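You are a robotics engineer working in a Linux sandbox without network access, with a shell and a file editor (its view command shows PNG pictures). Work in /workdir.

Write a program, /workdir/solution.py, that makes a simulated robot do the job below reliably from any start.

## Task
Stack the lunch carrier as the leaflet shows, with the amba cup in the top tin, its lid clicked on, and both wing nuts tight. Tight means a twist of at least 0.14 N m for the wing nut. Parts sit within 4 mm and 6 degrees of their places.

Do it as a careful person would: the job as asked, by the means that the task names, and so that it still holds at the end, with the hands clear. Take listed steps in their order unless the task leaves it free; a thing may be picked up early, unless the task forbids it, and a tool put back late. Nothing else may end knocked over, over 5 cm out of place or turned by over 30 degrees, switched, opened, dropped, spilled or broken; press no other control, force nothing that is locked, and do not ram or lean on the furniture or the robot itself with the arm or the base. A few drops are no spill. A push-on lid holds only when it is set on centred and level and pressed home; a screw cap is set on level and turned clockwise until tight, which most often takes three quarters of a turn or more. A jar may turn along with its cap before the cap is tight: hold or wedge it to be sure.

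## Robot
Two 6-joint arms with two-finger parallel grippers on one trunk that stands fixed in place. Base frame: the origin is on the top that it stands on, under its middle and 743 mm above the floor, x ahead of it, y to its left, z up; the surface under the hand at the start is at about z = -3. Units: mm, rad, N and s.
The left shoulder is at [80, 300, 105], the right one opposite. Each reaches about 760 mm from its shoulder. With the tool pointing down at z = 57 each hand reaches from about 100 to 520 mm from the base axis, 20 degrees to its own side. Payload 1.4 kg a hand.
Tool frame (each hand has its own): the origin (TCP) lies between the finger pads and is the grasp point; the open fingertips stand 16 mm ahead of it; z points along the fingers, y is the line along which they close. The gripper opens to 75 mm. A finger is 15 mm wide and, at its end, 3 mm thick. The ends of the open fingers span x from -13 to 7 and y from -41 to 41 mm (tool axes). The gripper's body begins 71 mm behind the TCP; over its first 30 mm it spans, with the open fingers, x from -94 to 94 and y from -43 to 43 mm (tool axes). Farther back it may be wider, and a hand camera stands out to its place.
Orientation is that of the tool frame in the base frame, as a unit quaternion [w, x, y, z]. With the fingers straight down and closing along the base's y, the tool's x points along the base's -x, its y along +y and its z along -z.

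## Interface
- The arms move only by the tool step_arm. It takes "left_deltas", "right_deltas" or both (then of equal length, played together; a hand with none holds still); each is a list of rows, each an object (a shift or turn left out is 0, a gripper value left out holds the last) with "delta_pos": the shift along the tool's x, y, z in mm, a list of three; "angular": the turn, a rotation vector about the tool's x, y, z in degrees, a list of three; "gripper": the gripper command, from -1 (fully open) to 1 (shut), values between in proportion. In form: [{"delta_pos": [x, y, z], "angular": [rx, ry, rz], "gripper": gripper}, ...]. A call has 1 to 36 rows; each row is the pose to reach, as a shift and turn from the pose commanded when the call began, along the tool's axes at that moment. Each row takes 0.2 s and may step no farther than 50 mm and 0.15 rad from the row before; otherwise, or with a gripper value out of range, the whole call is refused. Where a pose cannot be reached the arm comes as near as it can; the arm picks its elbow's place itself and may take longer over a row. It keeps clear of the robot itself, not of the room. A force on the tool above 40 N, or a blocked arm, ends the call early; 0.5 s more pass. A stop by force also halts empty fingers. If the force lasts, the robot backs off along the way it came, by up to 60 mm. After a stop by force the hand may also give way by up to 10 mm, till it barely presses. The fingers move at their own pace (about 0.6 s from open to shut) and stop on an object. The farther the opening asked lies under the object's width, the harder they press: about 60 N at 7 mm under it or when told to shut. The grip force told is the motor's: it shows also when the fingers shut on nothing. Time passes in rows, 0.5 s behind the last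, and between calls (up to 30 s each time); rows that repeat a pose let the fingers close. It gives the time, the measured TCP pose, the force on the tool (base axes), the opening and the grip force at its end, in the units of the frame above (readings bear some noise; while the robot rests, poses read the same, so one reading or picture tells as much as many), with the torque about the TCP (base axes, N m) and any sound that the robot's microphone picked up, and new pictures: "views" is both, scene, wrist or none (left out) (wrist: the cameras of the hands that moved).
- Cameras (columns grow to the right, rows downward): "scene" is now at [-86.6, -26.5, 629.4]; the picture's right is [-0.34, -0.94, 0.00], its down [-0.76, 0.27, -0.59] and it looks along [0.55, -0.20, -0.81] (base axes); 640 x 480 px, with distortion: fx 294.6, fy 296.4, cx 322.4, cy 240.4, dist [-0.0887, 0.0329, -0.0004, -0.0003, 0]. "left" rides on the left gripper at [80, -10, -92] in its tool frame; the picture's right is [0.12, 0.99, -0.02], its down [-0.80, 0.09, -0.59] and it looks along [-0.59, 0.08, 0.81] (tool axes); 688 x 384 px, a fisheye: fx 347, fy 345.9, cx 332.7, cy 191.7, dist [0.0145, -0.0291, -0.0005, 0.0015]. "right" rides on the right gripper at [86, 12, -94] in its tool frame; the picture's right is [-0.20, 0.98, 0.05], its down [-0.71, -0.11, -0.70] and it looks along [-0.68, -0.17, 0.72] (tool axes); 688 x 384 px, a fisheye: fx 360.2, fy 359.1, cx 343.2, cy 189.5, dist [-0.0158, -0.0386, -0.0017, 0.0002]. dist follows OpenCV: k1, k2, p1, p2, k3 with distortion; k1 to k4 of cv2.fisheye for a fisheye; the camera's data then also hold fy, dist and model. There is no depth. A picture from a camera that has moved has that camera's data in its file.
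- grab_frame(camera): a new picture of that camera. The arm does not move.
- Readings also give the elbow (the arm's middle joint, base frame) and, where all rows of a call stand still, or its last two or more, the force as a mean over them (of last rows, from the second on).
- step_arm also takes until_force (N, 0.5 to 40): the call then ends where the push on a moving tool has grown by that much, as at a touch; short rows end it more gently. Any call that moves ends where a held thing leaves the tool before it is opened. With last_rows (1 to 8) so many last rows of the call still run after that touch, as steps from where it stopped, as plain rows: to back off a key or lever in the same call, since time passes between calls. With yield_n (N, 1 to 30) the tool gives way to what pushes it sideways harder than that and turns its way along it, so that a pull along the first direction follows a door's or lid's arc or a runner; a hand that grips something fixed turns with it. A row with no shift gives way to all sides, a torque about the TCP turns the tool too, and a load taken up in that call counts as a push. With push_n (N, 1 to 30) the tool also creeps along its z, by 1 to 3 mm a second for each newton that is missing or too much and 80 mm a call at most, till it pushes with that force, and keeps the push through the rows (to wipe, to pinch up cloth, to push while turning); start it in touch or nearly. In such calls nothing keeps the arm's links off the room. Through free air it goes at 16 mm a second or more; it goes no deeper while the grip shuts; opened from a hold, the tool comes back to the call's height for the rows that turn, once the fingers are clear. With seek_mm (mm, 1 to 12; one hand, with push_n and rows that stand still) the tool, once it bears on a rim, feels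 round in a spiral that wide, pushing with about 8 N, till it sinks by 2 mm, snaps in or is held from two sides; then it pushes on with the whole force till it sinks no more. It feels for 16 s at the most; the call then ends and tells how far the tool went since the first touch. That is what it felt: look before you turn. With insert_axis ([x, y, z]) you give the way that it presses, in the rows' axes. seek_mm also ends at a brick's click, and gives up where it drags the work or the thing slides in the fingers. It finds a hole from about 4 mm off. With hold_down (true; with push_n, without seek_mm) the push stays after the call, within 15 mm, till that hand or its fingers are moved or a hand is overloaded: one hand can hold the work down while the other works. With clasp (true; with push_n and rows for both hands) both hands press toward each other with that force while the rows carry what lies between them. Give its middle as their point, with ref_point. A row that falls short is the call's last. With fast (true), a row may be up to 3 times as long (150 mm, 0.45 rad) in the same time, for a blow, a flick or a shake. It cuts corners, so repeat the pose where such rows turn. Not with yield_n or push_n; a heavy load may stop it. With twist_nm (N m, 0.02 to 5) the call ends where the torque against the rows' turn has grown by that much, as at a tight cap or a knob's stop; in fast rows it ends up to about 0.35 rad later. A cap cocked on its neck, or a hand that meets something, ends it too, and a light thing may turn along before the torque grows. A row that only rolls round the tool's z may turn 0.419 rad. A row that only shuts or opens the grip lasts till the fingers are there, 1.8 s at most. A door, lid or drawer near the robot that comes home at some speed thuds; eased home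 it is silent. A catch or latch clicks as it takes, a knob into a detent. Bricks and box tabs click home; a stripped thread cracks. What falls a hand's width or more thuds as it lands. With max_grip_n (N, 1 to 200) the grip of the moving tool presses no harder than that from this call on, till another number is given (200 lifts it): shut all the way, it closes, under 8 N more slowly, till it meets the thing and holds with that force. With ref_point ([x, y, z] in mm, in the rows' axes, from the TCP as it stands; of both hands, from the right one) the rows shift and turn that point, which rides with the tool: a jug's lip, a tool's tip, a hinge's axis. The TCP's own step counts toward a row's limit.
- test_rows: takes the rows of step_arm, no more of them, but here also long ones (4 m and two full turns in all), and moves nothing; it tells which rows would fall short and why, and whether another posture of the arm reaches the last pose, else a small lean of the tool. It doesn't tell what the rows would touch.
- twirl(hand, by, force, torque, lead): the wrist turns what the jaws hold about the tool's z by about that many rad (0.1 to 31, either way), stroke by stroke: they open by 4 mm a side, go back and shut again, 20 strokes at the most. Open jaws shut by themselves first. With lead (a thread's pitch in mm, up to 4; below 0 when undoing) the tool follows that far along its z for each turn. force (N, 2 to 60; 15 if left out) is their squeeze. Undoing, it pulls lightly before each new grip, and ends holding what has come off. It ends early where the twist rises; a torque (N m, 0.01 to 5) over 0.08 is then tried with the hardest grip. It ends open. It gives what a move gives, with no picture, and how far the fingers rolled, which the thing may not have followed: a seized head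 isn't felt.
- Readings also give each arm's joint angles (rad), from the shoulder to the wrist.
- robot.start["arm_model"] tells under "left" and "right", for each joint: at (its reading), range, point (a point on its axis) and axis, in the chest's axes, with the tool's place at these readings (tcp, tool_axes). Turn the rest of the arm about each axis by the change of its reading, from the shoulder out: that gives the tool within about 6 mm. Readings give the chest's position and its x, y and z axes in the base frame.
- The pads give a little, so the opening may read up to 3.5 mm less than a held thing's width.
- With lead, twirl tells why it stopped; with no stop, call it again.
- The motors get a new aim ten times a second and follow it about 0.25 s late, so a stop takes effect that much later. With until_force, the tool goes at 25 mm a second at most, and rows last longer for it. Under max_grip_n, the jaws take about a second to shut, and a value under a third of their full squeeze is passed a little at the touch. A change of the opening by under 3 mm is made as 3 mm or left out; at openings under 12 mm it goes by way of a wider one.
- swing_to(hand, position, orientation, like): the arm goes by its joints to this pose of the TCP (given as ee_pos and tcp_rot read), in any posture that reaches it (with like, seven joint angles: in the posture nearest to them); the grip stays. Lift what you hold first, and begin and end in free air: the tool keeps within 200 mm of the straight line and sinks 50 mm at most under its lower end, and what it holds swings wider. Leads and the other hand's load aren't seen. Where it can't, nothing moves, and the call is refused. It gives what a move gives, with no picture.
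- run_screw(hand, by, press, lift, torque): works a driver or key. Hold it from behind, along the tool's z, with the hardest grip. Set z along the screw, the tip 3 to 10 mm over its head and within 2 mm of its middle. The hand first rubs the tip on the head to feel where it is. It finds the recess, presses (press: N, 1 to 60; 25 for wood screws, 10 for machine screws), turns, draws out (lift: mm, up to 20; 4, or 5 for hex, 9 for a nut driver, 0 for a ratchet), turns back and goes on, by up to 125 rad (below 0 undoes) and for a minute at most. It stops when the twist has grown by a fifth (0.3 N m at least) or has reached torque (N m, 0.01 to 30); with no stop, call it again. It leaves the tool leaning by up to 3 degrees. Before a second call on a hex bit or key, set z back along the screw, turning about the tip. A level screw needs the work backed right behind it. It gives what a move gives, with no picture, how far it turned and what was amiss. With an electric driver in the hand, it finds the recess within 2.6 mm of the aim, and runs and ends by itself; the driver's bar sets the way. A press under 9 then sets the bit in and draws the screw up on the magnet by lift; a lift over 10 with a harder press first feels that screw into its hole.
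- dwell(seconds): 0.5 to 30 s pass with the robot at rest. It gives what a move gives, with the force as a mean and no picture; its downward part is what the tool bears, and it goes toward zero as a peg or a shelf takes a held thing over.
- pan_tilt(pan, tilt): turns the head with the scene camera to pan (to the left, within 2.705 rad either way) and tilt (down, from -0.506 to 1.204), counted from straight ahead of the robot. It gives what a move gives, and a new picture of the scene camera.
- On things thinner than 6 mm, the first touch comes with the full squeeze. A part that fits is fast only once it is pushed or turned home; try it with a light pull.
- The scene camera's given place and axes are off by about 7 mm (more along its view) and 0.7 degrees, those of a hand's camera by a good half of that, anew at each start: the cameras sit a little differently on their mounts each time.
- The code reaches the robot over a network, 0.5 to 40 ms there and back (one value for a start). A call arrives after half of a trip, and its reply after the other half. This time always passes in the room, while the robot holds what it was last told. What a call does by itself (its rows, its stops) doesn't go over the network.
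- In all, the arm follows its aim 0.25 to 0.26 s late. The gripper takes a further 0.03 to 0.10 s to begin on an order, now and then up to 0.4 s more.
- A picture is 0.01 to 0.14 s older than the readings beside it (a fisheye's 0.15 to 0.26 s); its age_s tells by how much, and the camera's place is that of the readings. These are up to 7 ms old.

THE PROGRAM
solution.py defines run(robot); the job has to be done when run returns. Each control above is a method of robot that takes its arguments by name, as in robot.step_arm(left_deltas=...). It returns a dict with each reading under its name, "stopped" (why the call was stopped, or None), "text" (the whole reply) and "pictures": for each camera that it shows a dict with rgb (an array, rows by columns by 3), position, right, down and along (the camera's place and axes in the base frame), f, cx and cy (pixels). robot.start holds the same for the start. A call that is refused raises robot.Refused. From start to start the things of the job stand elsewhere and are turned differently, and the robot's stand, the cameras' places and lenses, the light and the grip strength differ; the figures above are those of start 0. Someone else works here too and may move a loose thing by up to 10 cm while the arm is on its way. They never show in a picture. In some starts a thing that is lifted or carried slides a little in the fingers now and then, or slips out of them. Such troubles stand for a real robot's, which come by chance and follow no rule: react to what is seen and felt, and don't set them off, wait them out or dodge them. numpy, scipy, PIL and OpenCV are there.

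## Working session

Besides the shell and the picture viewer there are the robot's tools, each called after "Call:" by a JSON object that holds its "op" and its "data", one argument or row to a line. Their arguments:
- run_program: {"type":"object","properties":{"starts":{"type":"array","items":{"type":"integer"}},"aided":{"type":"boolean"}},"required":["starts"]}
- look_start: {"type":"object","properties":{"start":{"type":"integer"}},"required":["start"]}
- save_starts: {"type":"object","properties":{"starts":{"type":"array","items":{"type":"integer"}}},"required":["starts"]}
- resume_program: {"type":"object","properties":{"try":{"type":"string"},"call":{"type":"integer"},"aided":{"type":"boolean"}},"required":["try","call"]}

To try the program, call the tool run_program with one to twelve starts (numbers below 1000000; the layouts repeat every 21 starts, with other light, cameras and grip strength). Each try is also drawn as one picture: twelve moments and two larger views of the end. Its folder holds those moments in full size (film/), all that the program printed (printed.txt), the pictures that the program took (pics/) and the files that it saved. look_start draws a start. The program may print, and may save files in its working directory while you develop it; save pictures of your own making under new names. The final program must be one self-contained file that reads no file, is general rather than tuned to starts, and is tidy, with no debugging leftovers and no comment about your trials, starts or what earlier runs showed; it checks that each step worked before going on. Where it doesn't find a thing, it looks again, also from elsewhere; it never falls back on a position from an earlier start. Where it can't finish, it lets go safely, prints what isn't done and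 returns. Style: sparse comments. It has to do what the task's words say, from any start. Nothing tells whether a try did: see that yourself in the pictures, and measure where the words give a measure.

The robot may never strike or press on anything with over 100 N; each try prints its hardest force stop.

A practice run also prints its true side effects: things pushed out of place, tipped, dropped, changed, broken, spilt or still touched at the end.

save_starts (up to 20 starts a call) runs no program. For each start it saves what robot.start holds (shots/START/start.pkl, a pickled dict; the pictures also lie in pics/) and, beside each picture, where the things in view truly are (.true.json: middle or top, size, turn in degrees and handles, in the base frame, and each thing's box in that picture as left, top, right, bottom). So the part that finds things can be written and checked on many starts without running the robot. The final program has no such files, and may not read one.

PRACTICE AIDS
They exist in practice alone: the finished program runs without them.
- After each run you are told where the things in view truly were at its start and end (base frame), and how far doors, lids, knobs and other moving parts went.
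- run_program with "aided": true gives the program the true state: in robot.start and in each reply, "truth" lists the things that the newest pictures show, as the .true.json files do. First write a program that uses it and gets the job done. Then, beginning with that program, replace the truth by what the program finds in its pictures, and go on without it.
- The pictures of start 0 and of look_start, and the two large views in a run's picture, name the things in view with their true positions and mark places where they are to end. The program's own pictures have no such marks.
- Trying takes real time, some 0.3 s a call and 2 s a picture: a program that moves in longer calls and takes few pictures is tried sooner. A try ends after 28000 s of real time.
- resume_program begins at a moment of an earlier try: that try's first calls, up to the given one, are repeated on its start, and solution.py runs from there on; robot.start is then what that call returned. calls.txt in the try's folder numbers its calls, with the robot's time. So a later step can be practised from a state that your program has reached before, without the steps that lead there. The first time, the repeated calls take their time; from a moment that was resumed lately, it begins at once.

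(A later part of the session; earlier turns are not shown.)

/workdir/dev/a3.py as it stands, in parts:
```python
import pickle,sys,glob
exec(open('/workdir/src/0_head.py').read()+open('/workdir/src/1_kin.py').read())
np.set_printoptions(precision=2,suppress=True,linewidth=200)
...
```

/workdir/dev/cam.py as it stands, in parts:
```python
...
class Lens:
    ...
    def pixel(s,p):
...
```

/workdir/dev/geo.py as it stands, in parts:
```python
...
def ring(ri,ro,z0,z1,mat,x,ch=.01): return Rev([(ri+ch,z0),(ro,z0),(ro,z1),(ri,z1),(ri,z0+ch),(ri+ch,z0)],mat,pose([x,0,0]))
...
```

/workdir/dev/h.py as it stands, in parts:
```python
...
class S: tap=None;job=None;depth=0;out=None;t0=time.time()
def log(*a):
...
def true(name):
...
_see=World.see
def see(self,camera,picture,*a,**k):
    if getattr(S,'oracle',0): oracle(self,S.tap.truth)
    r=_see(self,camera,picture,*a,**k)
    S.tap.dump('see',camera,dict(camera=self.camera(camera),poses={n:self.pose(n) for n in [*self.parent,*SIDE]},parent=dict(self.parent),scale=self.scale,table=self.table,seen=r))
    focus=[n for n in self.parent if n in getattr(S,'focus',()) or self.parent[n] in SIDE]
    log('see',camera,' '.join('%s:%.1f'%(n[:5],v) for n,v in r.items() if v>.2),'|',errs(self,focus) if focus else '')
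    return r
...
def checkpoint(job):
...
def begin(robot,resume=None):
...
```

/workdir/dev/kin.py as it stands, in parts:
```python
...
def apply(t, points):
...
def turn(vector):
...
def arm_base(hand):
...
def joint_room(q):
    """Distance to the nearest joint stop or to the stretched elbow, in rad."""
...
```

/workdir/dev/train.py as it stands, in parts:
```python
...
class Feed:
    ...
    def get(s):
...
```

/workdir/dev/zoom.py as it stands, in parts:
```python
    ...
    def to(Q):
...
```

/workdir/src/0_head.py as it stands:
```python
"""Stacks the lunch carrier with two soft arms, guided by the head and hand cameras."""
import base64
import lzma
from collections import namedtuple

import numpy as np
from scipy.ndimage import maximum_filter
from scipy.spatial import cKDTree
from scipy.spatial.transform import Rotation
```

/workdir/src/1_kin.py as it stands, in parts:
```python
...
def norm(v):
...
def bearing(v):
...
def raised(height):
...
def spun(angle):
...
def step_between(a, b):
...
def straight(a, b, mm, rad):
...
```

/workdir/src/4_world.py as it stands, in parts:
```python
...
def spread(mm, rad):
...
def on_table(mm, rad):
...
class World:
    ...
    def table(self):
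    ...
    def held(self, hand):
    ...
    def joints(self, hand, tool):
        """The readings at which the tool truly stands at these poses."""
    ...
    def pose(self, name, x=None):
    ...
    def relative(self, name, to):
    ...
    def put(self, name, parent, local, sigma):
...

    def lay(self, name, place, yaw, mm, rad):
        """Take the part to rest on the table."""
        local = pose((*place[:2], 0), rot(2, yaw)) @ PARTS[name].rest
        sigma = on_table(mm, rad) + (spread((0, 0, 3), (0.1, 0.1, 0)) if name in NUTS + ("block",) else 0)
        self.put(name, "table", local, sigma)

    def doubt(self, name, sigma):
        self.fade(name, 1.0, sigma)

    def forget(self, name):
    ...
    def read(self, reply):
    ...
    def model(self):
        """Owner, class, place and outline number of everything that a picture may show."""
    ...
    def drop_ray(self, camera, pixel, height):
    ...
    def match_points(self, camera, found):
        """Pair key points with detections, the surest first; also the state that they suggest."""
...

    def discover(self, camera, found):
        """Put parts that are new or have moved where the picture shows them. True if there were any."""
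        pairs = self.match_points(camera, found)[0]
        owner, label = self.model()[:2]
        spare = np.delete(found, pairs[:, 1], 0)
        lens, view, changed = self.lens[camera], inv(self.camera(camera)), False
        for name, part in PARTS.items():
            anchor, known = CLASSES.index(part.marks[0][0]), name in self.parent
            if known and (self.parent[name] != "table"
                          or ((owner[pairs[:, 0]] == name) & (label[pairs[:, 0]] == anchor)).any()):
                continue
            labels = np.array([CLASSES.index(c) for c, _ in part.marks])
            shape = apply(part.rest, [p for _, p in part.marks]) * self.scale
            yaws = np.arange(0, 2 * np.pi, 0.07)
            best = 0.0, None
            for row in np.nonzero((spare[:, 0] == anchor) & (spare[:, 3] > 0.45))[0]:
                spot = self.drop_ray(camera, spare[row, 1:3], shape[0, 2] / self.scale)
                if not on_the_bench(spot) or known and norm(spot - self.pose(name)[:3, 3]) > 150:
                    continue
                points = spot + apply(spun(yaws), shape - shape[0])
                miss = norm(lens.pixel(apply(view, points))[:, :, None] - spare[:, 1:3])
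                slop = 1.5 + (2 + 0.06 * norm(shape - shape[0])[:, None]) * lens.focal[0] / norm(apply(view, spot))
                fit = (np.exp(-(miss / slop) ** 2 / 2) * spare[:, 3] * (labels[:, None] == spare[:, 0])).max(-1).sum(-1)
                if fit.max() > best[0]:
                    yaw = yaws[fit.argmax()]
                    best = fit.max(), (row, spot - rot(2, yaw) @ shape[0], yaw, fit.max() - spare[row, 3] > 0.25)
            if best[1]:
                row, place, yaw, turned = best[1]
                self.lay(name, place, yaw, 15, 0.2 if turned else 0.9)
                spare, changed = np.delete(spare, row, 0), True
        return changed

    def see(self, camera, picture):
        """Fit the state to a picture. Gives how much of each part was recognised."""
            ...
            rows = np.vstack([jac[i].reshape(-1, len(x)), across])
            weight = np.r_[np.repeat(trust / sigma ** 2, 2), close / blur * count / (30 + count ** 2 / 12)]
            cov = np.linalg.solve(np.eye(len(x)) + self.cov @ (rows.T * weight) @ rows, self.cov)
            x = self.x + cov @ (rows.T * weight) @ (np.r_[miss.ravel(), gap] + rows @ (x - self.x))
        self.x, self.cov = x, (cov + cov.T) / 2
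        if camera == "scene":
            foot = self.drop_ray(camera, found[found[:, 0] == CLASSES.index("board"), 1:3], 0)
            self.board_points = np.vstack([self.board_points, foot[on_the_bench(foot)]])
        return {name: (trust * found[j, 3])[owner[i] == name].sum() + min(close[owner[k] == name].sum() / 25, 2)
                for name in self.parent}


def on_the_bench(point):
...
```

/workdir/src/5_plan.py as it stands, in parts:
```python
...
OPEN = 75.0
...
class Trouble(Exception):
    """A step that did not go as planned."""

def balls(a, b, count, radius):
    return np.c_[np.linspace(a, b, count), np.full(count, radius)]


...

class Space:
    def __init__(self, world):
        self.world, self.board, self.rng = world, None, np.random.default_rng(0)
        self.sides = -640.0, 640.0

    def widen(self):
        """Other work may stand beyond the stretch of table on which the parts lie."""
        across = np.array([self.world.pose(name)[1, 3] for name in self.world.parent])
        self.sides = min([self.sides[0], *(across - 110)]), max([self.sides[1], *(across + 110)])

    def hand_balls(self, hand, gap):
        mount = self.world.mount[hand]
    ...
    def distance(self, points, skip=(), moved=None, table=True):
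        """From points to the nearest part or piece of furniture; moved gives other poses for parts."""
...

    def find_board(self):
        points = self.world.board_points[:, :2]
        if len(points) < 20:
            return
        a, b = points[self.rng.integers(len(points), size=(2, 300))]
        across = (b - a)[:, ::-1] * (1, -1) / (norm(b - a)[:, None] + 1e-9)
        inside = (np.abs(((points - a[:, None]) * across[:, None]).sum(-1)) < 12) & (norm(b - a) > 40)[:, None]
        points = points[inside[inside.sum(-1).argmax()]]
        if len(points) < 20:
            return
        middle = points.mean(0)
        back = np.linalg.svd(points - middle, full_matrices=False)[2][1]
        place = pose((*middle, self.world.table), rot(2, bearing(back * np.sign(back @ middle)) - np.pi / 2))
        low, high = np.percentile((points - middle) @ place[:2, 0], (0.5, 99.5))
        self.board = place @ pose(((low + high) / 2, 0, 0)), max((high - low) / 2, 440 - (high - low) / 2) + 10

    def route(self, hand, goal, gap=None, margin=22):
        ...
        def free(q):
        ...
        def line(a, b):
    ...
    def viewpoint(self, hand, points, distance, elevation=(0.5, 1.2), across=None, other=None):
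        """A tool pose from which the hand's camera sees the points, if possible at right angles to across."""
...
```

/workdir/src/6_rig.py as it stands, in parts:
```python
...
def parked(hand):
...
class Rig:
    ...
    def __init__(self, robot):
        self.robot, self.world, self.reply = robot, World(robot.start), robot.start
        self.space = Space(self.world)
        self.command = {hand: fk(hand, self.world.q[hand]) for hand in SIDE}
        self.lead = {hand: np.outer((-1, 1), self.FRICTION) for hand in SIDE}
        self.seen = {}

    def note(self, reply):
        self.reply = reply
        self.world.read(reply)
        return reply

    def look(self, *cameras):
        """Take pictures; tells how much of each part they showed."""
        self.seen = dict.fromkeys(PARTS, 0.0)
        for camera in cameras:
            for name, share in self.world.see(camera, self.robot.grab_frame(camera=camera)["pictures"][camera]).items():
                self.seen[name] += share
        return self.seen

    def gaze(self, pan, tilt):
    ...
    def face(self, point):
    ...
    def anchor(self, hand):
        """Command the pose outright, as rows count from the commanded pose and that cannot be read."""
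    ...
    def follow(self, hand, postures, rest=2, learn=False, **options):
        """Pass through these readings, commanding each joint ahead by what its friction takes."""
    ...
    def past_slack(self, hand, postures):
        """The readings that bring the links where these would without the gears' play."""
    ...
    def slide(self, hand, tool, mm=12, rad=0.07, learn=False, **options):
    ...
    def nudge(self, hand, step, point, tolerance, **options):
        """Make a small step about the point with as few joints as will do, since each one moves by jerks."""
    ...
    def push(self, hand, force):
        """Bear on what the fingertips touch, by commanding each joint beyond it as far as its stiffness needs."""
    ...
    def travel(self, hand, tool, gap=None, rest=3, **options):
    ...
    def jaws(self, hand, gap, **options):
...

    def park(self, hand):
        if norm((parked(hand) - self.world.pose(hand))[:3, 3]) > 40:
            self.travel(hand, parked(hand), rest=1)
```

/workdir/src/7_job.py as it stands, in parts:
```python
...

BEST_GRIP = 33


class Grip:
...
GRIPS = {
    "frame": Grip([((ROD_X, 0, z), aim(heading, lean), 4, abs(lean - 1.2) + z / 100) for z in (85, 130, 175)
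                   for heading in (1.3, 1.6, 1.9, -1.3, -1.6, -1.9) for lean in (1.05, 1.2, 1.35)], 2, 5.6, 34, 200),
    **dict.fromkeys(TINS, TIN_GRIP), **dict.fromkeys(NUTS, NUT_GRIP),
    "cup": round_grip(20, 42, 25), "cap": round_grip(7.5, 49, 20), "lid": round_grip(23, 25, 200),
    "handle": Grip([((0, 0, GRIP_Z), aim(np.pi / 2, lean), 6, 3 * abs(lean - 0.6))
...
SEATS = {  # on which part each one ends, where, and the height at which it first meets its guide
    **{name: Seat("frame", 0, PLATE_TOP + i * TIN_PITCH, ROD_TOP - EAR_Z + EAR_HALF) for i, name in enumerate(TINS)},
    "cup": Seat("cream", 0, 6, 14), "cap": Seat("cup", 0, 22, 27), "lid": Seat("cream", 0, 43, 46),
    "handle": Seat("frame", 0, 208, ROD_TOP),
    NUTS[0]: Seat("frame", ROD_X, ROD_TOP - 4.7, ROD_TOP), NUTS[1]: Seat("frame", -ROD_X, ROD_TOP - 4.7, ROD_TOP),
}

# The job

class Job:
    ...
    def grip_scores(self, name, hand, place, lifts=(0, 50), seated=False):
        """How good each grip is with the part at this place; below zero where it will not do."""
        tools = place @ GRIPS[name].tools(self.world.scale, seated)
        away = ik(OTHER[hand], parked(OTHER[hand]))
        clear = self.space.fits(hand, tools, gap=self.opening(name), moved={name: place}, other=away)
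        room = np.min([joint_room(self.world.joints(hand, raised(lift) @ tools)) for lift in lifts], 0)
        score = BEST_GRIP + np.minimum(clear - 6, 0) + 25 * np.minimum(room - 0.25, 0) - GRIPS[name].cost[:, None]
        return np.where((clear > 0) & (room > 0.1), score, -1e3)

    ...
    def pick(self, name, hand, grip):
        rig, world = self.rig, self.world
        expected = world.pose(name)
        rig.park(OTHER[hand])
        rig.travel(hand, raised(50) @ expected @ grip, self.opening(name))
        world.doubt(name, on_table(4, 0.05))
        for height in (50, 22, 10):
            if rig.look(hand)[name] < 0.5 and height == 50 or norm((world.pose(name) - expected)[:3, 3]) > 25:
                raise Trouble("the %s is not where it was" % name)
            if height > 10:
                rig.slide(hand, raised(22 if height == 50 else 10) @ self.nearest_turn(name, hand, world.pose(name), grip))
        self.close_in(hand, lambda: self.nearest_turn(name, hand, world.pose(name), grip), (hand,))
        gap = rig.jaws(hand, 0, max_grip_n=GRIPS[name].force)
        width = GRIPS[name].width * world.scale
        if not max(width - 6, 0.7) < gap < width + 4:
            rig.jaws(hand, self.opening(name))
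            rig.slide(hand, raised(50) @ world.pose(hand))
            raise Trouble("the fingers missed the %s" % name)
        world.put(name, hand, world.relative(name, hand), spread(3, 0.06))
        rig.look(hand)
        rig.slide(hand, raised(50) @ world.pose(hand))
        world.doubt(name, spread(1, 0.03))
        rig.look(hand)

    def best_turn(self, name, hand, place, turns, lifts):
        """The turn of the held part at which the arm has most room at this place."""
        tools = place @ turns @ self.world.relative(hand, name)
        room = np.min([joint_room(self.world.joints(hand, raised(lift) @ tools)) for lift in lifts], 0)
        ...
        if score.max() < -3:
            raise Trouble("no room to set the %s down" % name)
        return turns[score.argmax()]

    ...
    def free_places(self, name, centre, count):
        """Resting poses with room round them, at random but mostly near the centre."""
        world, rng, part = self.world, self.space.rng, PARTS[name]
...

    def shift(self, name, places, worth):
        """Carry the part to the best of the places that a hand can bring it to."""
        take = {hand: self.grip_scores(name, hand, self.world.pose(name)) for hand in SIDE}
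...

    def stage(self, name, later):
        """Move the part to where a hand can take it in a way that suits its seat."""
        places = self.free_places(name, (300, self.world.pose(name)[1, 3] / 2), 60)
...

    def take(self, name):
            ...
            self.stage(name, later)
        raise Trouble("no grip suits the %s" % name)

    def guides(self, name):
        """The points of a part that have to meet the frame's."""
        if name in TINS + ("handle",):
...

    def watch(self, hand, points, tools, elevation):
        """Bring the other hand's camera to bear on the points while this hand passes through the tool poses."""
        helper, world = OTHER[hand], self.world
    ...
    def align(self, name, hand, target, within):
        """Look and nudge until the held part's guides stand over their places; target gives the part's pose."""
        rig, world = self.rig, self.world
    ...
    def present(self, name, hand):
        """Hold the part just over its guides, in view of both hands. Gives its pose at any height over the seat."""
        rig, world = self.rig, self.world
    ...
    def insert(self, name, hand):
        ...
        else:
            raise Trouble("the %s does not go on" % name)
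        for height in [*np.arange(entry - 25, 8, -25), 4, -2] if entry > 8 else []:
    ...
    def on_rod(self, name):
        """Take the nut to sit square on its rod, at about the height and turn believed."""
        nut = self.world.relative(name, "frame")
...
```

View /workdir/m1.png

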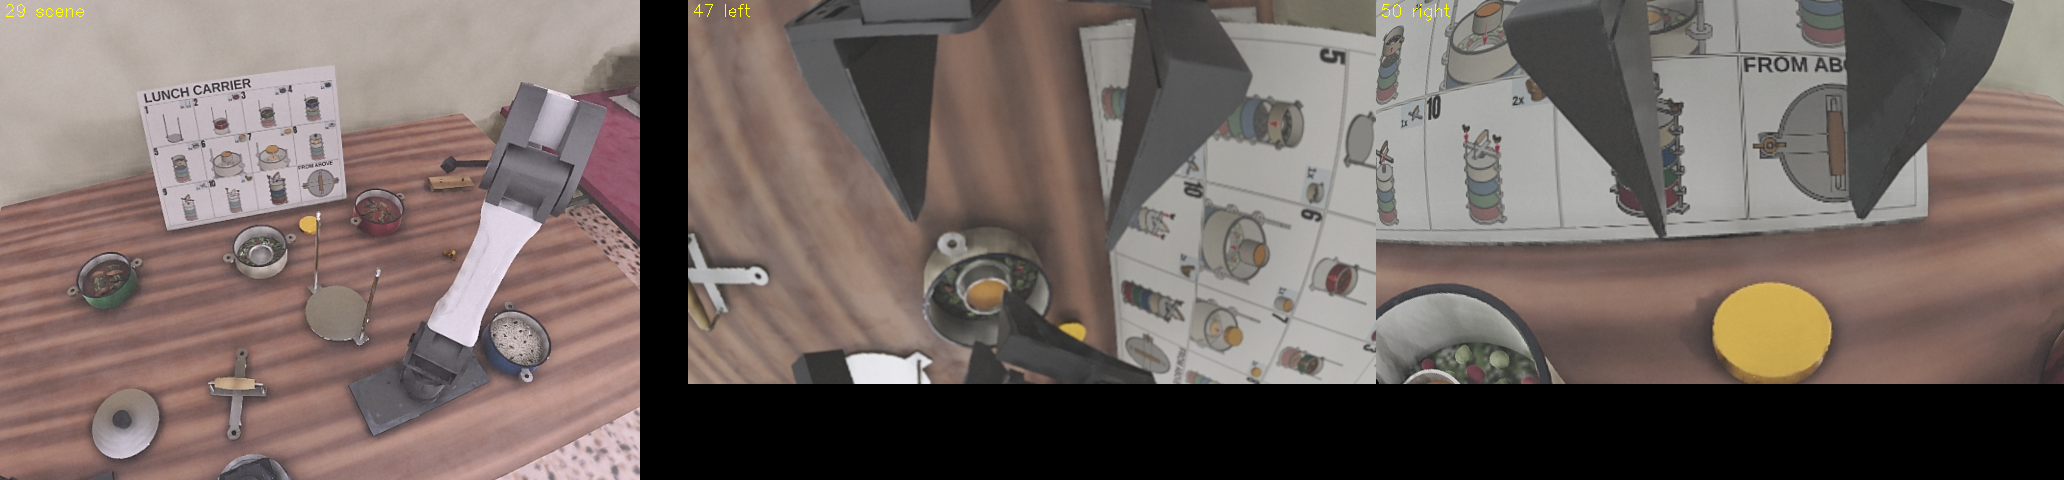

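```bash
cd /workdir; cp -r src /tmp/src_old; python3 - <<'E'
import re
s=open('src/7_job.py').read()
a=s.index('# The job')
open('src/7_grips.py','w').write(s[:a].rstrip('\n')+'\n\n')
import os;os.remove('src/7_job.py')
E
cat > src/8_handling.py <<'E'
# Finding, taking and setting down

class Handler:
    def __init__(self, robot):
        self.rig = Rig(robot)
        self.world, self.space = self.rig.world, self.rig.space
        self.setbacks = 0

    def sweep(self, pans=(-1.15, -0.4, 0.4, 1.15), tilt=0.95):
        """Look over the table with the head; tells how well each part was seen at best."""
        views = [self.rig.gaze(pan, tilt) for pan in pans]
        self.space.find_board()
        self.space.widen()
        return {name: max(view[name] for view in views) for name in PARTS}

    def survey(self):
        self.sweep()
        for hand in SIDE:
            self.rig.anchor(hand)
            self.rig.look(hand)
        self.rig.park_both()
        self.sweep()

    def inspect(self, point, distance):
        hand = "left" if point[1] > 0 else "right"
        self.rig.park(OTHER[hand])
        self.rig.travel(hand, self.space.viewpoint(hand, point, distance, (0.9, 1.45)), OPEN)
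        return self.rig.look(hand)

    def search(self, name):
        """Find a loose part anew: with the head, else with the hands from where it was last seen outward."""
        world = self.world
        last = world.pose(name)[:2, 3] if name in world.parent else np.array([300.0, 0.0])
        self.rig.park_both()
        world.forget(name)
        if self.sweep(np.linspace(-1.3, 1.3, 5) + self.space.rng.uniform(-0.2, 0.2))[name] > 1.5:
            return
        spots = np.mgrid[130:600:190, -600:601:200].reshape(2, -1).T
        spots = [last, *spots[np.argsort(norm(spots - last))]]
        for _ in range(40):
            if not spots:
                break
            guess = world.pose(name)[:2, 3] if name in world.parent else None
            with suppress(Trouble):
                if guess is None:
                    self.inspect(np.r_[spots.pop(0), world.table], 280)
                elif self.inspect(np.r_[guess, world.table], 200)[name] > 1.2:
                    return
            if guess is not None:
                world.forget(name)
        raise Trouble("the %s is nowhere to be seen" % name)

    def opening(self, name):
        return GRIPS[name].width * self.world.scale + GRIPS[name].spare

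    def holds(self, name, hand):
        width = GRIPS[name].width * self.world.scale
        return max(width - 6, 0.7) < self.world.gap[hand] < width + 4

    def grip_scores(self, name, hand, place, lifts=(0, 50), seated=False):
        """How good each grip is with the part at this place; below zero where it will not do."""
        tools = place @ GRIPS[name].tools(self.world.scale, seated)
        away = ik(OTHER[hand], parked(OTHER[hand]))
        clear = self.space.fits(hand, tools, gap=self.opening(name), moved={name: place}, other=away)
        room = np.min([joint_room(self.world.joints(hand, raised(lift) @ tools)) for lift in lifts], 0)
        score = BEST_GRIP + np.minimum(clear - 6, 0) + 25 * np.minimum(room - 0.25, 0) - GRIPS[name].cost[:, None]
        return np.where((clear > 0) & (room > 0.1), score, -1e3)

    def lift_for(self, name):
        """How far the part has to rise to come free."""
        if self.world.parent[name] == "table":
            return 50.0
        return (SEATS[name].entry - SEATS[name].z) * self.world.scale + 20

    def take_scores(self, name, hand):
        """The scores where the part lies, shuffled a little after setbacks so that other grips get their turn."""
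        scores = self.grip_scores(name, hand, self.world.pose(name), (0, self.lift_for(name)))
        return scores - 2 * self.setbacks * self.space.rng.random(scores.shape)

    def close_in(self, hand, target, cameras):
        rig, world = self.rig, self.world
        rig.slide(hand, target(), 5, learn=True)
        for _ in range(4):
            rig.look(*cameras)
            step = step_between(world.pose(hand) @ raised(12), target() @ raised(12))
            if norm(step[:3]) < 1.8:
                break
            rig.nudge(hand, step, apply(world.pose(hand), 12 * UP), spread(1, 0.03))

    def pick(self, name, hand, grip):
        rig, world = self.rig, self.world
        planned, lift, loose = world.pose(name) @ grip, self.lift_for(name), world.parent[name] == "table"

        def target():
            tools = world.pose(name) @ GRIPS[name].turns @ grip
            return tools[norm(step_between(planned, tools)[:, 3:]).argmin()]

        rig.park(OTHER[hand])
        rig.travel(hand, raised(min(lift, 50)) @ planned, self.opening(name))
        world.doubt(name, on_table(4, 0.05))
        for height in (22, 10, 0):
            seen, change = rig.look(hand)[name], step_between(planned, target())
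            if seen < 0.6 and height == 22:
                raise (Lost if loose else Trouble)("the %s is not to be seen" % name)
            if norm(change[:3]) > 25 or norm(change[3:]) > 0.35:
                raise Trouble("the %s lies otherwise than expected" % name)
            if height:
                rig.slide(hand, raised(height) @ target())
        self.close_in(hand, target, (hand,))
        rig.jaws(hand, 0, max_grip_n=GRIPS[name].force)
        if not self.holds(name, hand):
            rig.jaws(hand, self.opening(name))
            world.doubt(name, on_table(8, 0.3))
            raise Trouble("the fingers missed the %s" % name)
        world.put(name, hand, world.relative(name, hand), spread(3, 0.06))
        rig.look(hand)
        rig.slide(hand, raised(lift) @ world.pose(hand))
        world.doubt(name, spread(1, 0.03))
        rig.look(hand)
        self.check_hold(name, hand)

    def check_hold(self, name, hand):
        if not self.holds(name, hand):
            raise Trouble("the %s slipped" % name)

    def best_turn(self, name, hand, place, turns, lifts):
        """The turn of the held part at which the arm has most room at this place."""
        tools = place @ turns @ self.world.relative(hand, name)
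        room = np.min([joint_room(self.world.joints(hand, raised(lift) @ tools)) for lift in lifts], 0)
        away = ik(OTHER[hand], parked(OTHER[hand]))
        clear = self.space.fits(hand, tools, 0.03, gap=self.opening(name), cargo=False, other=away)
        score = np.minimum(clear, 12) + 40 * np.minimum(room, 0.3) - 1e3 * (room < 0.03)
        if score.max() < -3:
            raise Trouble("no room to set the %s down" % name)
        return turns[score.argmax()]

    def bring(self, name, hand, place, **options):
        return self.rig.slide(hand, place @ self.world.relative(hand, name), **options)

    def release(self, name, hand, parent):
        rig, world = self.rig, self.world
        world.put(name, parent, world.relative(name, parent), spread(2, 0.03))
        rig.follow(hand, world.q[hand][None])
        rig.jaws(hand, self.opening(name) - 4)

    def set_down(self, name, hand, place):
        rig, world = self.rig, self.world
        place = place @ self.best_turn(name, hand, place, GRIPS[name].turns, (0, 50))
        rig.travel(hand, raised(50) @ place @ world.relative(hand, name))
        for height in (10, -2):
            world.doubt(name, spread(1.5, 0.04))
            rig.look(hand)
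            self.bring(name, hand, raised(height) @ place, mm=max(height, 4))
        self.release(name, hand, "table")
        world.settle(name, 4, 0.1)
        rig.withdraw(hand, -world.pose(hand)[:3, 2] if name == "frame" else UP)
        rig.look(hand)

    def free_places(self, name, centre, count):
        """Resting poses with room round them, at random but mostly near the centre."""
        world, rng, part = self.world, self.space.rng, PARTS[name]
        spots = centre + rng.normal(size=(1500, 2)) * np.linspace(20, 200, 1500)[:, None]
        places = pose(np.c_[spots, np.full(1500, world.table)], rot(2, rng.uniform(-np.pi, np.pi, 1500))) @ part.rest
        outline = apply(places, part.shell * world.scale) * (1, 1, 0) + (world.table + 8) * UP
        gaps = self.space.distance(outline, (name,), table=False).min(-1)
        bases = np.min([norm(spots - arm_base(hand)[:2]) for hand in SIDE], 0)
        return places[(gaps > 35) & (bases > 220) & (np.abs(spots - (330, 0)) < (190, 600)).all(-1)][:count]

    def shift(self, name, places, worth):
        """Carry the part to the best of the places that a hand can bring it to."""
        take = {hand: self.take_scores(name, hand) for hand in SIDE}
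        best = 0.0, None
        for i in np.argsort(worth)[::-1]:
            if worth[i] + 2 * BEST_GRIP < best[0]:
                break
            for hand in (hand for hand in SIDE if take[hand].max() > 0):
                scores = take[hand] + self.grip_scores(name, hand, places[i]).max(-1)[:, None] + worth[i]
                if scores.max() > best[0]:
                    best = scores.max(), (hand, np.unravel_index(scores.argmax(), scores.shape), places[i])
        if not best[1]:
            raise Lost("there is no way to move the %s" % name)
        hand, grip, place = best[1]
        self.pick(name, hand, GRIPS[name].tools(self.world.scale)[grip])
        self.set_down(name, hand, place)

    def stage(self, name, later):
        """Move the part to where a hand can take it in a way that suits its seat."""
        places = self.free_places(name, (300, self.world.pose(name)[1, 3] / 2), 60)
        worth = [max((self.grip_scores(name, hand, place).max(-1) + later[hand]).max() for hand in SIDE)
                 for place in places]
        self.shift(name, places, np.maximum(worth, 10 - norm(places[:, :2, 3] - (300, 0)) / 50))

    def take(self, name, later):
        """Pick the part up, given each hand's scores at the seat for the ways of holding it. Tells the hand."""
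        for _ in range(4):
            scores = np.array([self.take_scores(name, hand) + later[hand][:, None] for hand in SIDE])
            if scores.max() > 0:
                side, way, spin = np.unravel_index(scores.argmax(), scores.shape)
                hand = list(SIDE)[side]
                self.pick(name, hand, GRIPS[name].tools(self.world.scale)[way, spin])
                return hand
            self.stage(name, later)
        raise Trouble("no grip suits the %s" % name)

    def put_aside(self, name, hand):
        """Set a held part on the table, as near as there is room."""
        world = self.world
        places = self.free_places(name, world.pose(name)[:2, 3], 300)
        tools = places @ world.relative(hand, name)
        fits = [self.space.fits(hand, raised(lift) @ tools, gap=self.opening(name), cargo=False) for lift in (2, 50)]
        if np.min(fits, 0).max() < 0:
            raise Trouble("no room to put the %s aside" % name)
        self.set_down(name, hand, places[np.argmax(np.min(fits, 0) >= 0)])

E
cat > src/9_job.py <<'E'
# The job

class Job(Handler):
    TIGHT, TWIST_STOP = 0.22, 0.2
    STROKE_GAP = 44

    def __init__(self, robot):
        super().__init__(robot)
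        self.clicked = False
        self.turned = dict.fromkeys(NUTS, 0.0)

    def upright(self, name):
        place = self.world.pose(name)
        return pose(place[:3, 3], rot(2, bearing(place[:3, 0])))

    def seat(self, name):
        return pose(np.array([SEATS[name].x, 0, SEATS[name].z]) * self.world.scale)

    def goal(self, name, above=0.0):
        return raised(above) @ self.upright(SEATS[name].base) @ self.seat(name)

    def entry(self, name):
        return (SEATS[name].entry - SEATS[name].z) * self.world.scale

    def seat_scores(self, name):
        entry = self.entry(name)
        return {hand: self.grip_scores(name, hand, self.goal(name), (0, entry / 2, entry + 20), True).max(-1)
                for hand in SIDE}

    def site_worth(self, site):
        """How well the hands could build the carrier and turn its nuts with the frame here; 100 at best."""
        world, worth = self.world, 100 - norm(site[:2, 3] - SWEET_SPOT) / 20
        with world.supposing():
            world.lay("frame", site[:3, 3], bearing(site[:3, 0]), 1, 0.01)
            for name in SEATS:
                hands = sum(scores.max() > 25 for scores in self.seat_scores(name).values())
                worth *= (0.5, 0.98, 1)[hands]
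                world.put(name, SEATS[name].base, self.seat(name), spread(1, 0.01))
            for name in NUTS:
                sweep = max(self.strokes(name, hand)[1].max() for hand in SIDE)
                worth *= np.interp(sweep, (1.3, 1.65, 1.9), (0.5, 0.94, 1))
        return worth

    def place_frame(self):
        """Leave the frame where both hands can work on it, or carry it to such a place."""
        for enough in (85, 72, 60):
            if self.site_worth(self.upright("frame")) > enough:
                return
            places = self.free_places("frame", SWEET_SPOT, 200)
            hunch = norm(places[:, :2, 3] - SWEET_SPOT) + 60 * np.abs(places[:, 0, 0])
            places = places[np.argsort(hunch)[:40]]
            worth = np.array([self.site_worth(place) for place in places])
            if self.site_worth(self.upright("frame")) > max(worth.max() - 6, 60):
                return
            self.shift("frame", places, worth)

    def guides(self, name):
        """The points of a part that have to meet the frame's."""
        if name in TINS + ("handle",):
            z = EAR_Z - EAR_HALF if name in TINS else 0
            return np.array([(ROD_X, 0, z), (-ROD_X, 0, z)]) * self.world.scale
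        return np.zeros((1, 3))

    def offsets(self, name, place):
        guides = self.guides(name)
        return min((apply(self.world.pose(name), guides) - apply(place, ends) for ends in (guides, guides[::-1])),
                   key=np.linalg.norm)

    def sits(self, name):
        off = self.offsets(name, self.goal(name))
        return norm(off[:, :2]).max() < 4 and abs(off[:, 2].mean()) < 3.5 and self.world.pose(name)[2, 2] > np.cos(0.1)

    def watch(self, hand, points, tools, elevation):
        """Bring the other hand's camera to bear on the points while this hand passes through the tool poses."""
        helper, world = OTHER[hand], self.world
        postures = world.joints(hand, tools)
        postures = np.vstack([postures[joint_room(postures) > -0.1], world.q[hand]])
        eye = (tools[0] @ world.mount[hand])[:3, 3]
        self.rig.travel(helper, self.space.viewpoint(helper, points, 150, elevation, points.mean(0) - eye, postures), OPEN)

    def align(self, name, hand, target, within):
        """Look and nudge until the held part's guides stand over their places; target gives the part's pose."""
        rig, world = self.rig, self.world
        centre = pose(self.guides(name).mean(0))
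        tolerance = spread((0.5, 0.5, 1.5), (0.03, 0.03, 0.008 if len(self.guides(name)) > 1 else 0.2))
        for attempt in range(14):
            world.doubt(name, spread(0.15, 0.003))
            rig.look(hand, OTHER[hand])
            self.check_hold(name, hand)
            off = self.offsets(name, target())
            if norm(off[:, :2]).max() < within + 0.05 * attempt and np.abs(off[:, 2]).max() < 2.5:
                return
            rig.nudge(hand, step_between(world.pose(name) @ centre, target() @ centre),
                      (world.pose(name) @ centre)[:3, 3], tolerance)

    def present(self, name, hand):
        """Hold the part just over its guides, in view of both hands. Gives its pose at any height over the seat."""
        rig, world = self.rig, self.world
        entry = self.entry(name)
        spin = self.best_turn(name, hand, self.goal(name), GRIPS[name].seat_turns, (0, entry / 2, entry + 20))

        def target(above):
            return self.goal(name, above) @ spin

        start = entry + (50 if name == "cup" else 20)
        rig.travel(hand, target(start) @ world.relative(hand, name))
        tools = np.array([target(z) for z in (entry, start, entry / 2, 0)]) @ world.relative(hand, name)
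        elevation = (0.7, 1.2) if name in ("cup", "cap") else (0.25, 0.7)
        self.watch(hand, apply(target(entry), self.guides(name)), tools, elevation)
        world.doubt("frame", on_table(3, 0.03))
        world.doubt(name, spread(2, 0.04))
        rig.look(hand, OTHER[hand])
        self.bring(name, hand, target(entry + 8), mm=6, learn=True)
        return target

    def entered(self, name, hand, mouth):
        self.world.doubt("frame", spread((0.5, 0.5, 0.1), 0.004))
        self.world.doubt(name, spread(0.5, 0.02))
        self.rig.look(hand, OTHER[hand])
        off = self.offsets(name, mouth())
        return off[:, 2].max() < -min(2.5, self.entry(name) / 2) and norm(off[:, :2]).max() < 4

    def feel_round(self, name, hand, place):
        """Circle a little while bearing lightly on the guides."""
        circle = ring(1.0, 0, 13)[[*range(12)] * 2 + [0]] * np.interp(np.arange(25), (0, 4, 20, 24), (0.5, 1.5, 2.5, 0))[:, None]
        tools = pose(circle) @ place @ self.world.relative(hand, name)
        self.rig.follow(hand, self.world.joints(hand, tools))

    def insert(self, name, hand):
        rig, world = self.rig, self.world
        target, entry = self.present(name, hand), self.entry(name)
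        inside = entry - min(7, entry + 2)
        for _ in range(6):
            self.align(name, hand, partial(target, entry + 4), 0.8)
            self.bring(name, hand, target(inside), mm=3)
            if self.entered(name, hand, partial(target, entry)):
                break
            self.feel_round(name, hand, target(inside))
            if self.entered(name, hand, partial(target, entry)):
                break
            self.bring(name, hand, target(entry + 6), mm=5)
        else:
            raise Trouble("the %s does not go on" % name)
        for height in [*np.arange(entry - 25, 8, -25), 4, -2] if inside > 0 else []:
            if height < inside:
                self.bring(name, hand, target(height), mm=6)
                world.doubt("frame", spread((1, 1, 0.1), (0.005, 0.005, 0.02)))
                world.doubt(name, spread(0.5, 0.02))
                rig.look(hand, OTHER[hand])
        self.release(name, hand, SEATS[name].base)
        world.settle("frame", 2, 0.02)
        if name in NUTS:
            self.on_rod(name)
        rig.withdraw(hand, UP)
        rig.look(hand, OTHER[hand])

    def stack(self, name):
        world = self.world
        if world.parent[name] != SEATS[name].base or not self.sits(name):
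            if name == "cap":
                self.clear_cap()
            hand = self.take(name, self.seat_scores(name))
            self.rig.face(self.goal(name)[:3, 3])
            self.rig.sounds = ""
            self.insert(name, hand)
        if not self.sits(name):
            raise Trouble("the %s does not sit in its place" % name)

    def clear_cap(self):
        for nut in NUTS:
            if self.world.parent.get(nut) == "table" and self.world.on_cap(apply(self.world.pose(nut), 8 * UP)):
                self.stage(nut, self.seat_scores(nut))

    def press_cap(self):
        """Press the middle of the cap with the fingertips, harder and harder until it snaps on."""
        rig, world = self.rig, self.world
        headings, leans = np.arange(24) * np.pi / 12, np.arange(0, 0.8, 0.08)[:, None]
        tips = pose(9.4 * world.scale * UP, aim(headings, leans)) @ pose((-4, 0, -16))
        place = world.pose("cap")[:3, 3]
        hand = min(SIDE, key=lambda hand: norm(world.pose(hand)[:3, 3] - place))
        clear = np.min([self.space.fits(hand, pose(place + lift * UP) @ tips, 0.15, gap=14, skip=("cap", "cup"))
                        for lift in (0, 25)], 0)
        tip = tips[np.unravel_index((np.minimum(clear, 10) - 20 * leans).argmax(), clear.shape)]

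        def target(above):
            return pose(world.pose("cap")[:3, 3] + above * UP) @ tip

        rig.jaws(hand, 14)
        rig.travel(hand, target(25), margin=8)
        rig.look(hand, OTHER[hand])
        self.close_in(hand, partial(target, 5), (hand, OTHER[hand]))
        rig.slide(hand, target(-2), 3)
        for force in (8, 14, 20, 26, 32):
            snapped = rig.heard("snap", "click")
            rig.push(hand, -force * UP)
            if snapped:
                break
        rig.follow(hand, world.q[hand][None])
        rig.withdraw(hand, UP)
        world.doubt("cap", spread(2, 0.05))
        rig.look(hand, OTHER[hand])

    def close_cup(self):
        self.stack("cap")
        self.press_cap()
        if not self.rig.heard("snap", "click"):
            raise Trouble("the cap has not clicked on")

    def on_rod(self, name):
        """Take the nut to sit square on its rod, at about the height and turn believed."""
        nut = self.world.relative(name, "frame")
        place = pose((SEATS[name].x * self.world.scale, 0, nut[2, 3]), rot(2, bearing(nut[:3, 0])))
        self.world.put(name, "frame", place, spread((0.2, 0.2, 1), (0.01, 0.01, 0.3)))

    def strokes(self, name, hand):
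        """Grips on a nut by lean and by heading in steps of five degrees, and how far each can be turned."""
        headings, leans = -np.arange(72) * np.pi / 36, np.arange(0.4, 0.9, 0.08)[:, None]
        grips = pose(13 * self.world.scale * UP, aim(headings, leans)) @ raised(-9)
        away = ik(OTHER[hand], parked(OTHER[hand]))
        clear = self.space.fits(hand, self.upright(name) @ grips, 0.07, gap=self.STROKE_GAP, skip=(name,), other=away) > 1
        return grips, np.cumprod([np.roll(clear, -i, 1) for i in range(25)], 0)[1:].sum(0) * np.pi / 36

    def stroke(self, name, hand, pace):
        """Grip the nut across its wings or its hub and turn it on. Tells the twist that it bore at the end."""
        rig, world = self.rig, self.world
        grips, sweeps = (table[:, ::18] for table in self.strokes(name, hand))
        best = np.unravel_index((sweeps - 0.02 * np.arange(len(sweeps))[:, None]).argmax(), sweeps.shape)
        grip, angle = grips[best], sweeps[best]
        rig.travel(hand, raised(16) @ self.upright(name) @ grip, self.STROKE_GAP, margin=5)
        rig.look(hand, OTHER[hand])
        self.close_in(hand, lambda: self.upright(name) @ grip, (hand, OTHER[hand]))
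        rig.jaws(hand, 0, max_grip_n=200)
        axis = self.upright(name)
        world.put(name, hand, world.relative(name, hand), spread(1.5, 0.1))
        twist = self.wind(name, hand, axis, angle, pace)
        rig.follow(hand, world.q[hand][None])
        rig.jaws(hand, self.STROKE_GAP)
        self.on_rod(name)
        world.doubt("frame", on_table(3, 0.04))
        rig.look(hand, OTHER[hand])
        rig.slide(hand, raised(16) @ world.pose(hand))
        return twist

    def wind(self, name, hand, axis, angle, pace):
        rig, world = self.rig, self.world
        tools = axis @ spun(-np.linspace(0, angle, int(angle / pace) + 2)[1:]) @ inv(axis) @ world.pose(hand)
        reply = rig.follow(hand, rig.past_slack(hand, world.joints(hand, tools)))
        self.turned[name] += angle
        return reply[hand + "_moment"][2]

    def take_post(self, name):
        """Choose the hand that can turn the nut farthest, and set the other one to watch."""
        hand = max(SIDE, key=lambda hand: self.strokes(name, hand)[1].max())
        grips, sweeps = self.strokes(name, hand)
        tools = self.upright(name) @ grips[(sweeps > 0) | (np.roll(sweeps, 1, 1) > 0)]
        tools = np.roll(tools, len(tools) // 2, 0)[::len(tools) // 25 + 1]
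        self.rig.park_both()
        self.watch(hand, self.upright(name)[None, :3, 3], np.vstack([tools, raised(16) @ tools[::3]]), (0.3, 1.0))
        return hand

    def tighten(self, name):
        hand = self.take_post(name)
        for _ in range(40):
            if self.stroke(name, hand, 0.1) > self.TIGHT:
                return
        raise Trouble("the %s does not come tight" % name)

    def recover(self):
        """After trouble: find out what became of a held part, and clear the hands."""
        rig, world = self.rig, self.world
        for hand in SIDE:
            name = world.held(hand)
            if name and self.holds(name, hand):
                if name in SEATS and norm((world.pose(name) - self.goal(name))[:2, 3]) < 40:
                    rig.withdraw(hand, UP, (self.goal(name, self.entry(name) + 20) - world.pose(name))[2, 3])
                rig.park(OTHER[hand])
                self.put_aside(name, hand)
            elif name:
                rig.jaws(hand, self.opening(name))
                world.settle(name, 30, 0.5)
        rig.park_both()
        self.sweep()

    def persist(self, name, action):
        """Do a step, starting it over from a fresh look where it goes wrong."""
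        trouble = None
        for self.setbacks in range(8):
            try:
                if trouble:
                    self.recover()
                if name not in self.world.parent or isinstance(trouble, Lost) and self.world.parent[name] == "table":
                    self.search(name)
                elif self.world.parent[name] == "table":
                    self.rig.face(self.world.pose(name)[:3, 3])
                return action()
            except Trouble as error:
                trouble = error
        raise trouble

    def steps(self):
        yield "standing the frame within reach", "frame", self.place_frame
        for name in SEATS:
            yield "fitting the " + name, name, self.close_cup if name == "cap" else partial(self.stack, name)
        for name in NUTS:
            yield "tightening the " + name, name, partial(self.tighten, name)


def run(robot):
    job = Job(robot)
    steps = list(job.steps())
    try:
        job.survey()
        while steps:
            job.persist(*steps[0][1:])
            steps.pop(0)
    except Trouble as trouble:
        print("Stopped: %s. Not done: %s." % (trouble, ", ".join(step[0] for step in steps)))
    with suppress(Trouble):
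        job.recover()

E
python3 - <<'E'
def sub(f,a,b,n=1):
    s=open(f).read();assert a in s,(f,a);open(f,'w').write(s.replace(a,b,n))
sub('src/0_head.py','from collections import namedtuple\n','from collections import namedtuple\nfrom contextlib import contextmanager, suppress\nfrom functools import partial\n')
sub('src/7_grips.py','BEST_GRIP = 33\n','BEST_GRIP = 33\nSWEET_SPOT = np.array([320.0, 0.0])\n')
sub('src/5_plan.py','''def balls(''','''class Lost(Trouble):
    """A part that is not where it was thought to be."""


def balls(''')
sub('src/5_plan.py','''        self.board = place @ pose(((low + high) / 2, 0, 0)), max((high - low) / 2, 440 - (high - low) / 2) + 10
''','''        hidden = max(self.WIDEST_BOARD - (high - low), 0) + 8
        x, y, _ = apply(inv(place), np.reshape([self.world.pose(name)[:3, 3] for name in self.world.parent], (-1, 3))).T
        low, high = (end + s * np.clip(np.min(s * (x - end) - 45, where=(y > 0) & (s * x > 0), initial=hidden), 5, hidden)
                     for end, s in ((low, -1), (high, 1)))
        self.board = place @ pose(((low + high) / 2, 0, 0)), (high - low) / 2
''')
sub('src/5_plan.py','''class Space:
''','''class Space:
    WIDEST_BOARD = 445

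''')
sub('src/5_plan.py','''    def find_board(self):
''','''    def find_board(self):
        """Fit the leaflet's foot line; its ends may be hidden, but no part lies under it."""
''')
s=open('src/4_world.py').read()
a=s.index('    def lay(');b=s.index('    def doubt(')
s=s[:a]+'''    def on_cap(self, point):
        return self.parent.get("cap") == "table" and norm(point[:2] - self.pose("cap")[:2, 3]) < 29

    def lay(self, name, place, yaw, mm, rad):
        """Take the part to rest on the table, or a nut on the cap."""
        height = 9 * self.scale if name in NUTS and self.on_cap(place) else 0
        local = pose((*place[:2], height), rot(2, yaw)) @ PARTS[name].rest
        sigma = on_table(mm, rad) + (spread((0, 0, 3), (0.1, 0.1, 0)) if name in NUTS + ("block",) else 0)
        self.put(name, "table", local, sigma)

    def settle(self, name, mm, rad):
        flat = self.pose(name) @ inv(PARTS[name].rest)
        self.lay(name, flat[:3, 3], bearing(flat[:3, 0]), mm, rad)

    @contextmanager
    def supposing(self):
        saved = self.x.copy(), self.cov.copy(), dict(self.parent), dict(self.local)
        yield
        self.x, self.cov, self.parent, self.local = saved

'''+s[b:]
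a=s.index('    def discover(');b=s.index('    def see(')
s=s[:a]+'''    def discover(self, camera, found):
        """Put loose parts where the picture shows them, if that explains it clearly better."""
        pairs = self.match_points(camera, found)[0]
        taken = np.full(len(found), "", object)
        taken[pairs[:, 1]] = self.model()[0][pairs[:, 0]]
        lens, eye = self.lens[camera], self.camera(camera)
        yaws = np.arange(0, 2 * np.pi, 0.07)
        for name in sorted(PARTS, key=self.parent.__contains__):
            if self.parent.get(name, "table") != "table" or name in self.parent.values():
                continue
            labels = np.array([CLASSES.index(c) for c, _ in PARTS[name].marks])
            shape = apply(PARTS[name].rest, [p for _, p in PARTS[name].marks]) * self.scale
            score = found[:, 3] * ((taken == "") | (taken == name))
            best = score[taken == name].sum() + 0.45, None
            for row in np.nonzero((found[:, 0] == labels[0]) & (score > 0.45))[0]:
                spot = self.drop_ray(camera, found[row, 1:3], shape[0, 2] / self.scale)
                far = norm(spot - eye[:3, 3])
                strayed = name in self.parent and norm(spot - self.pose(name)[:3, 3]) > 150
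                if strayed or not on_the_bench(spot) or eye[2, 3] - spot[2] < 0.3 * far:
                    continue
                points = spot + apply(spun(yaws), shape - shape[0])
                miss = norm(lens.pixel(apply(inv(eye), points))[:, :, None] - found[:, 1:3])
                slop = 1.5 + (2 + 0.06 * norm(shape - shape[0])[:, None]) * lens.focal[0] / far
                fit = (np.exp(-(miss / slop) ** 2 / 2) * score * (labels[:, None] == found[:, 0])).max(-1).sum(-1)
                if fit.max() > best[0]:
                    yaw = yaws[fit.argmax()]
                    best = fit.max(), (row, spot - rot(2, yaw) @ shape[0], yaw, fit.max() - score[row] > 0.25)
            if best[1]:
                row, place, yaw, turned = best[1]
                self.lay(name, place, yaw, 15, 0.2 if turned else 0.9)
                taken[row] = name

'''+s[b:]
s=s.replace('''min(close[owner[k] == name].sum() / 25, 2)
                for name in self.parent}''','''min(close[owner[k] == name].sum() / 25, 2)
                for name in PARTS}''')
open('src/4_world.py','w').write(s)
sub('src/6_rig.py','''        self.seen = {}

    def note(self, reply):
        self.reply = reply
        self.world.read(reply)
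        return reply
''','''        self.sounds = ""

    def note(self, reply):
        self.reply = reply
        self.world.read(reply)
        self.sounds += "".join(line for line in reply["text"].splitlines() if line.startswith("heard"))
        return reply

    def heard(self, *words):
        return any(word in self.sounds for word in words)
''')
sub('src/6_rig.py','''        self.seen = dict.fromkeys(PARTS, 0.0)
        for camera in cameras:
            for name, share in self.world.see(camera, self.robot.grab_frame(camera=camera)["pictures"][camera]).items():
                self.seen[name] += share
        return self.seen
''','''        views = [self.world.see(camera, self.robot.grab_frame(camera=camera)["pictures"][camera]) for camera in cameras]
        return {name: sum(view[name] for view in views) for name in PARTS}
''')
sub('src/6_rig.py','''    def park(self, hand):''','''    def withdraw(self, hand, direction, distance=40):
        """Go straight that way, as far as the joints allow."""
        tool = self.world.pose(hand)
        path = straight(tool, pose(direction * max(distance, 0)) @ tool, 5, 1)
        count = np.argmin([*(joint_room(self.world.joints(hand, path)) > 0), False])
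        if count:
            self.slide(hand, path[count - 1])

    def park(self, hand):''')
s=open('src/6_rig.py').read().rstrip('\n')+'''

    def park_both(self):
        with suppress(Trouble):
            self.park("left")
        self.park("right")
        self.park("left")

'''
open('src/6_rig.py','w').write(s)
sub('dev/h.py',"QUIET={","QUIET={'seat','holds','check_hold','lift_for','take_scores','strokes','heard','site_worth','park','park_both',")
E
cd dev; python3 build.py; cat > e8.py <<'E'
from h import *
def wind(self,name,hand,axis,angle,pace):
    rig,w=self.rig,self.world;T0=w.pose(hand);done=0;slow=self.turned[name]>15
    for a in np.linspace(0,angle,int(angle/.06)+2 if slow else 3)[1:]:
        tools=axis@spun(-np.linspace(done,a,int((a-done)/pace)+2)[1:])@inv(axis)@T0;done=a
        r=rig.follow(hand,w.joints(hand,tools));q=w.q[hand]
        got=-step_between(T0,w.pose(hand))[5]
        log('TELL %.2f lag %.0f'%(self.turned[name]+a,(a-got)*1e3),np.array(r[hand+'_moment'])*100,r[hand+'_contact_force'],(q-ik(hand,rig.command[hand]))*1e3,'gap',w.gap[hand])
        if r[hand+'_moment'][2]>.3 or a-got>.03:
            rig.look(OTHER[hand]);log('TRUE',true(name),true('frame'));S.hi=getattr(S,'hi',0)+1
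            if S.hi>9: S.hi=0;return 1
        else: S.hi=0
    self.turned[name]+=angle
    return 0
Job.wind=wind
@guarded
def run(robot):
    S.oracle=1;job=begin(robot);w=job.world;start=int(S.tap.run.split('start')[1])
    job.survey()
    for text,name,action in job.steps():
        if start in(11,2) and name not in('frame','nut'): continue
        S.focus=(name,'frame');job.persist(name,action);checkpoint(job);log('DONE',text,true(name),true('frame'));print(S.tap.n,text,job.setbacks)
    job.recover()
E
./use.sh e8; pkill -STOP -f train.py
```

```text
388908
```

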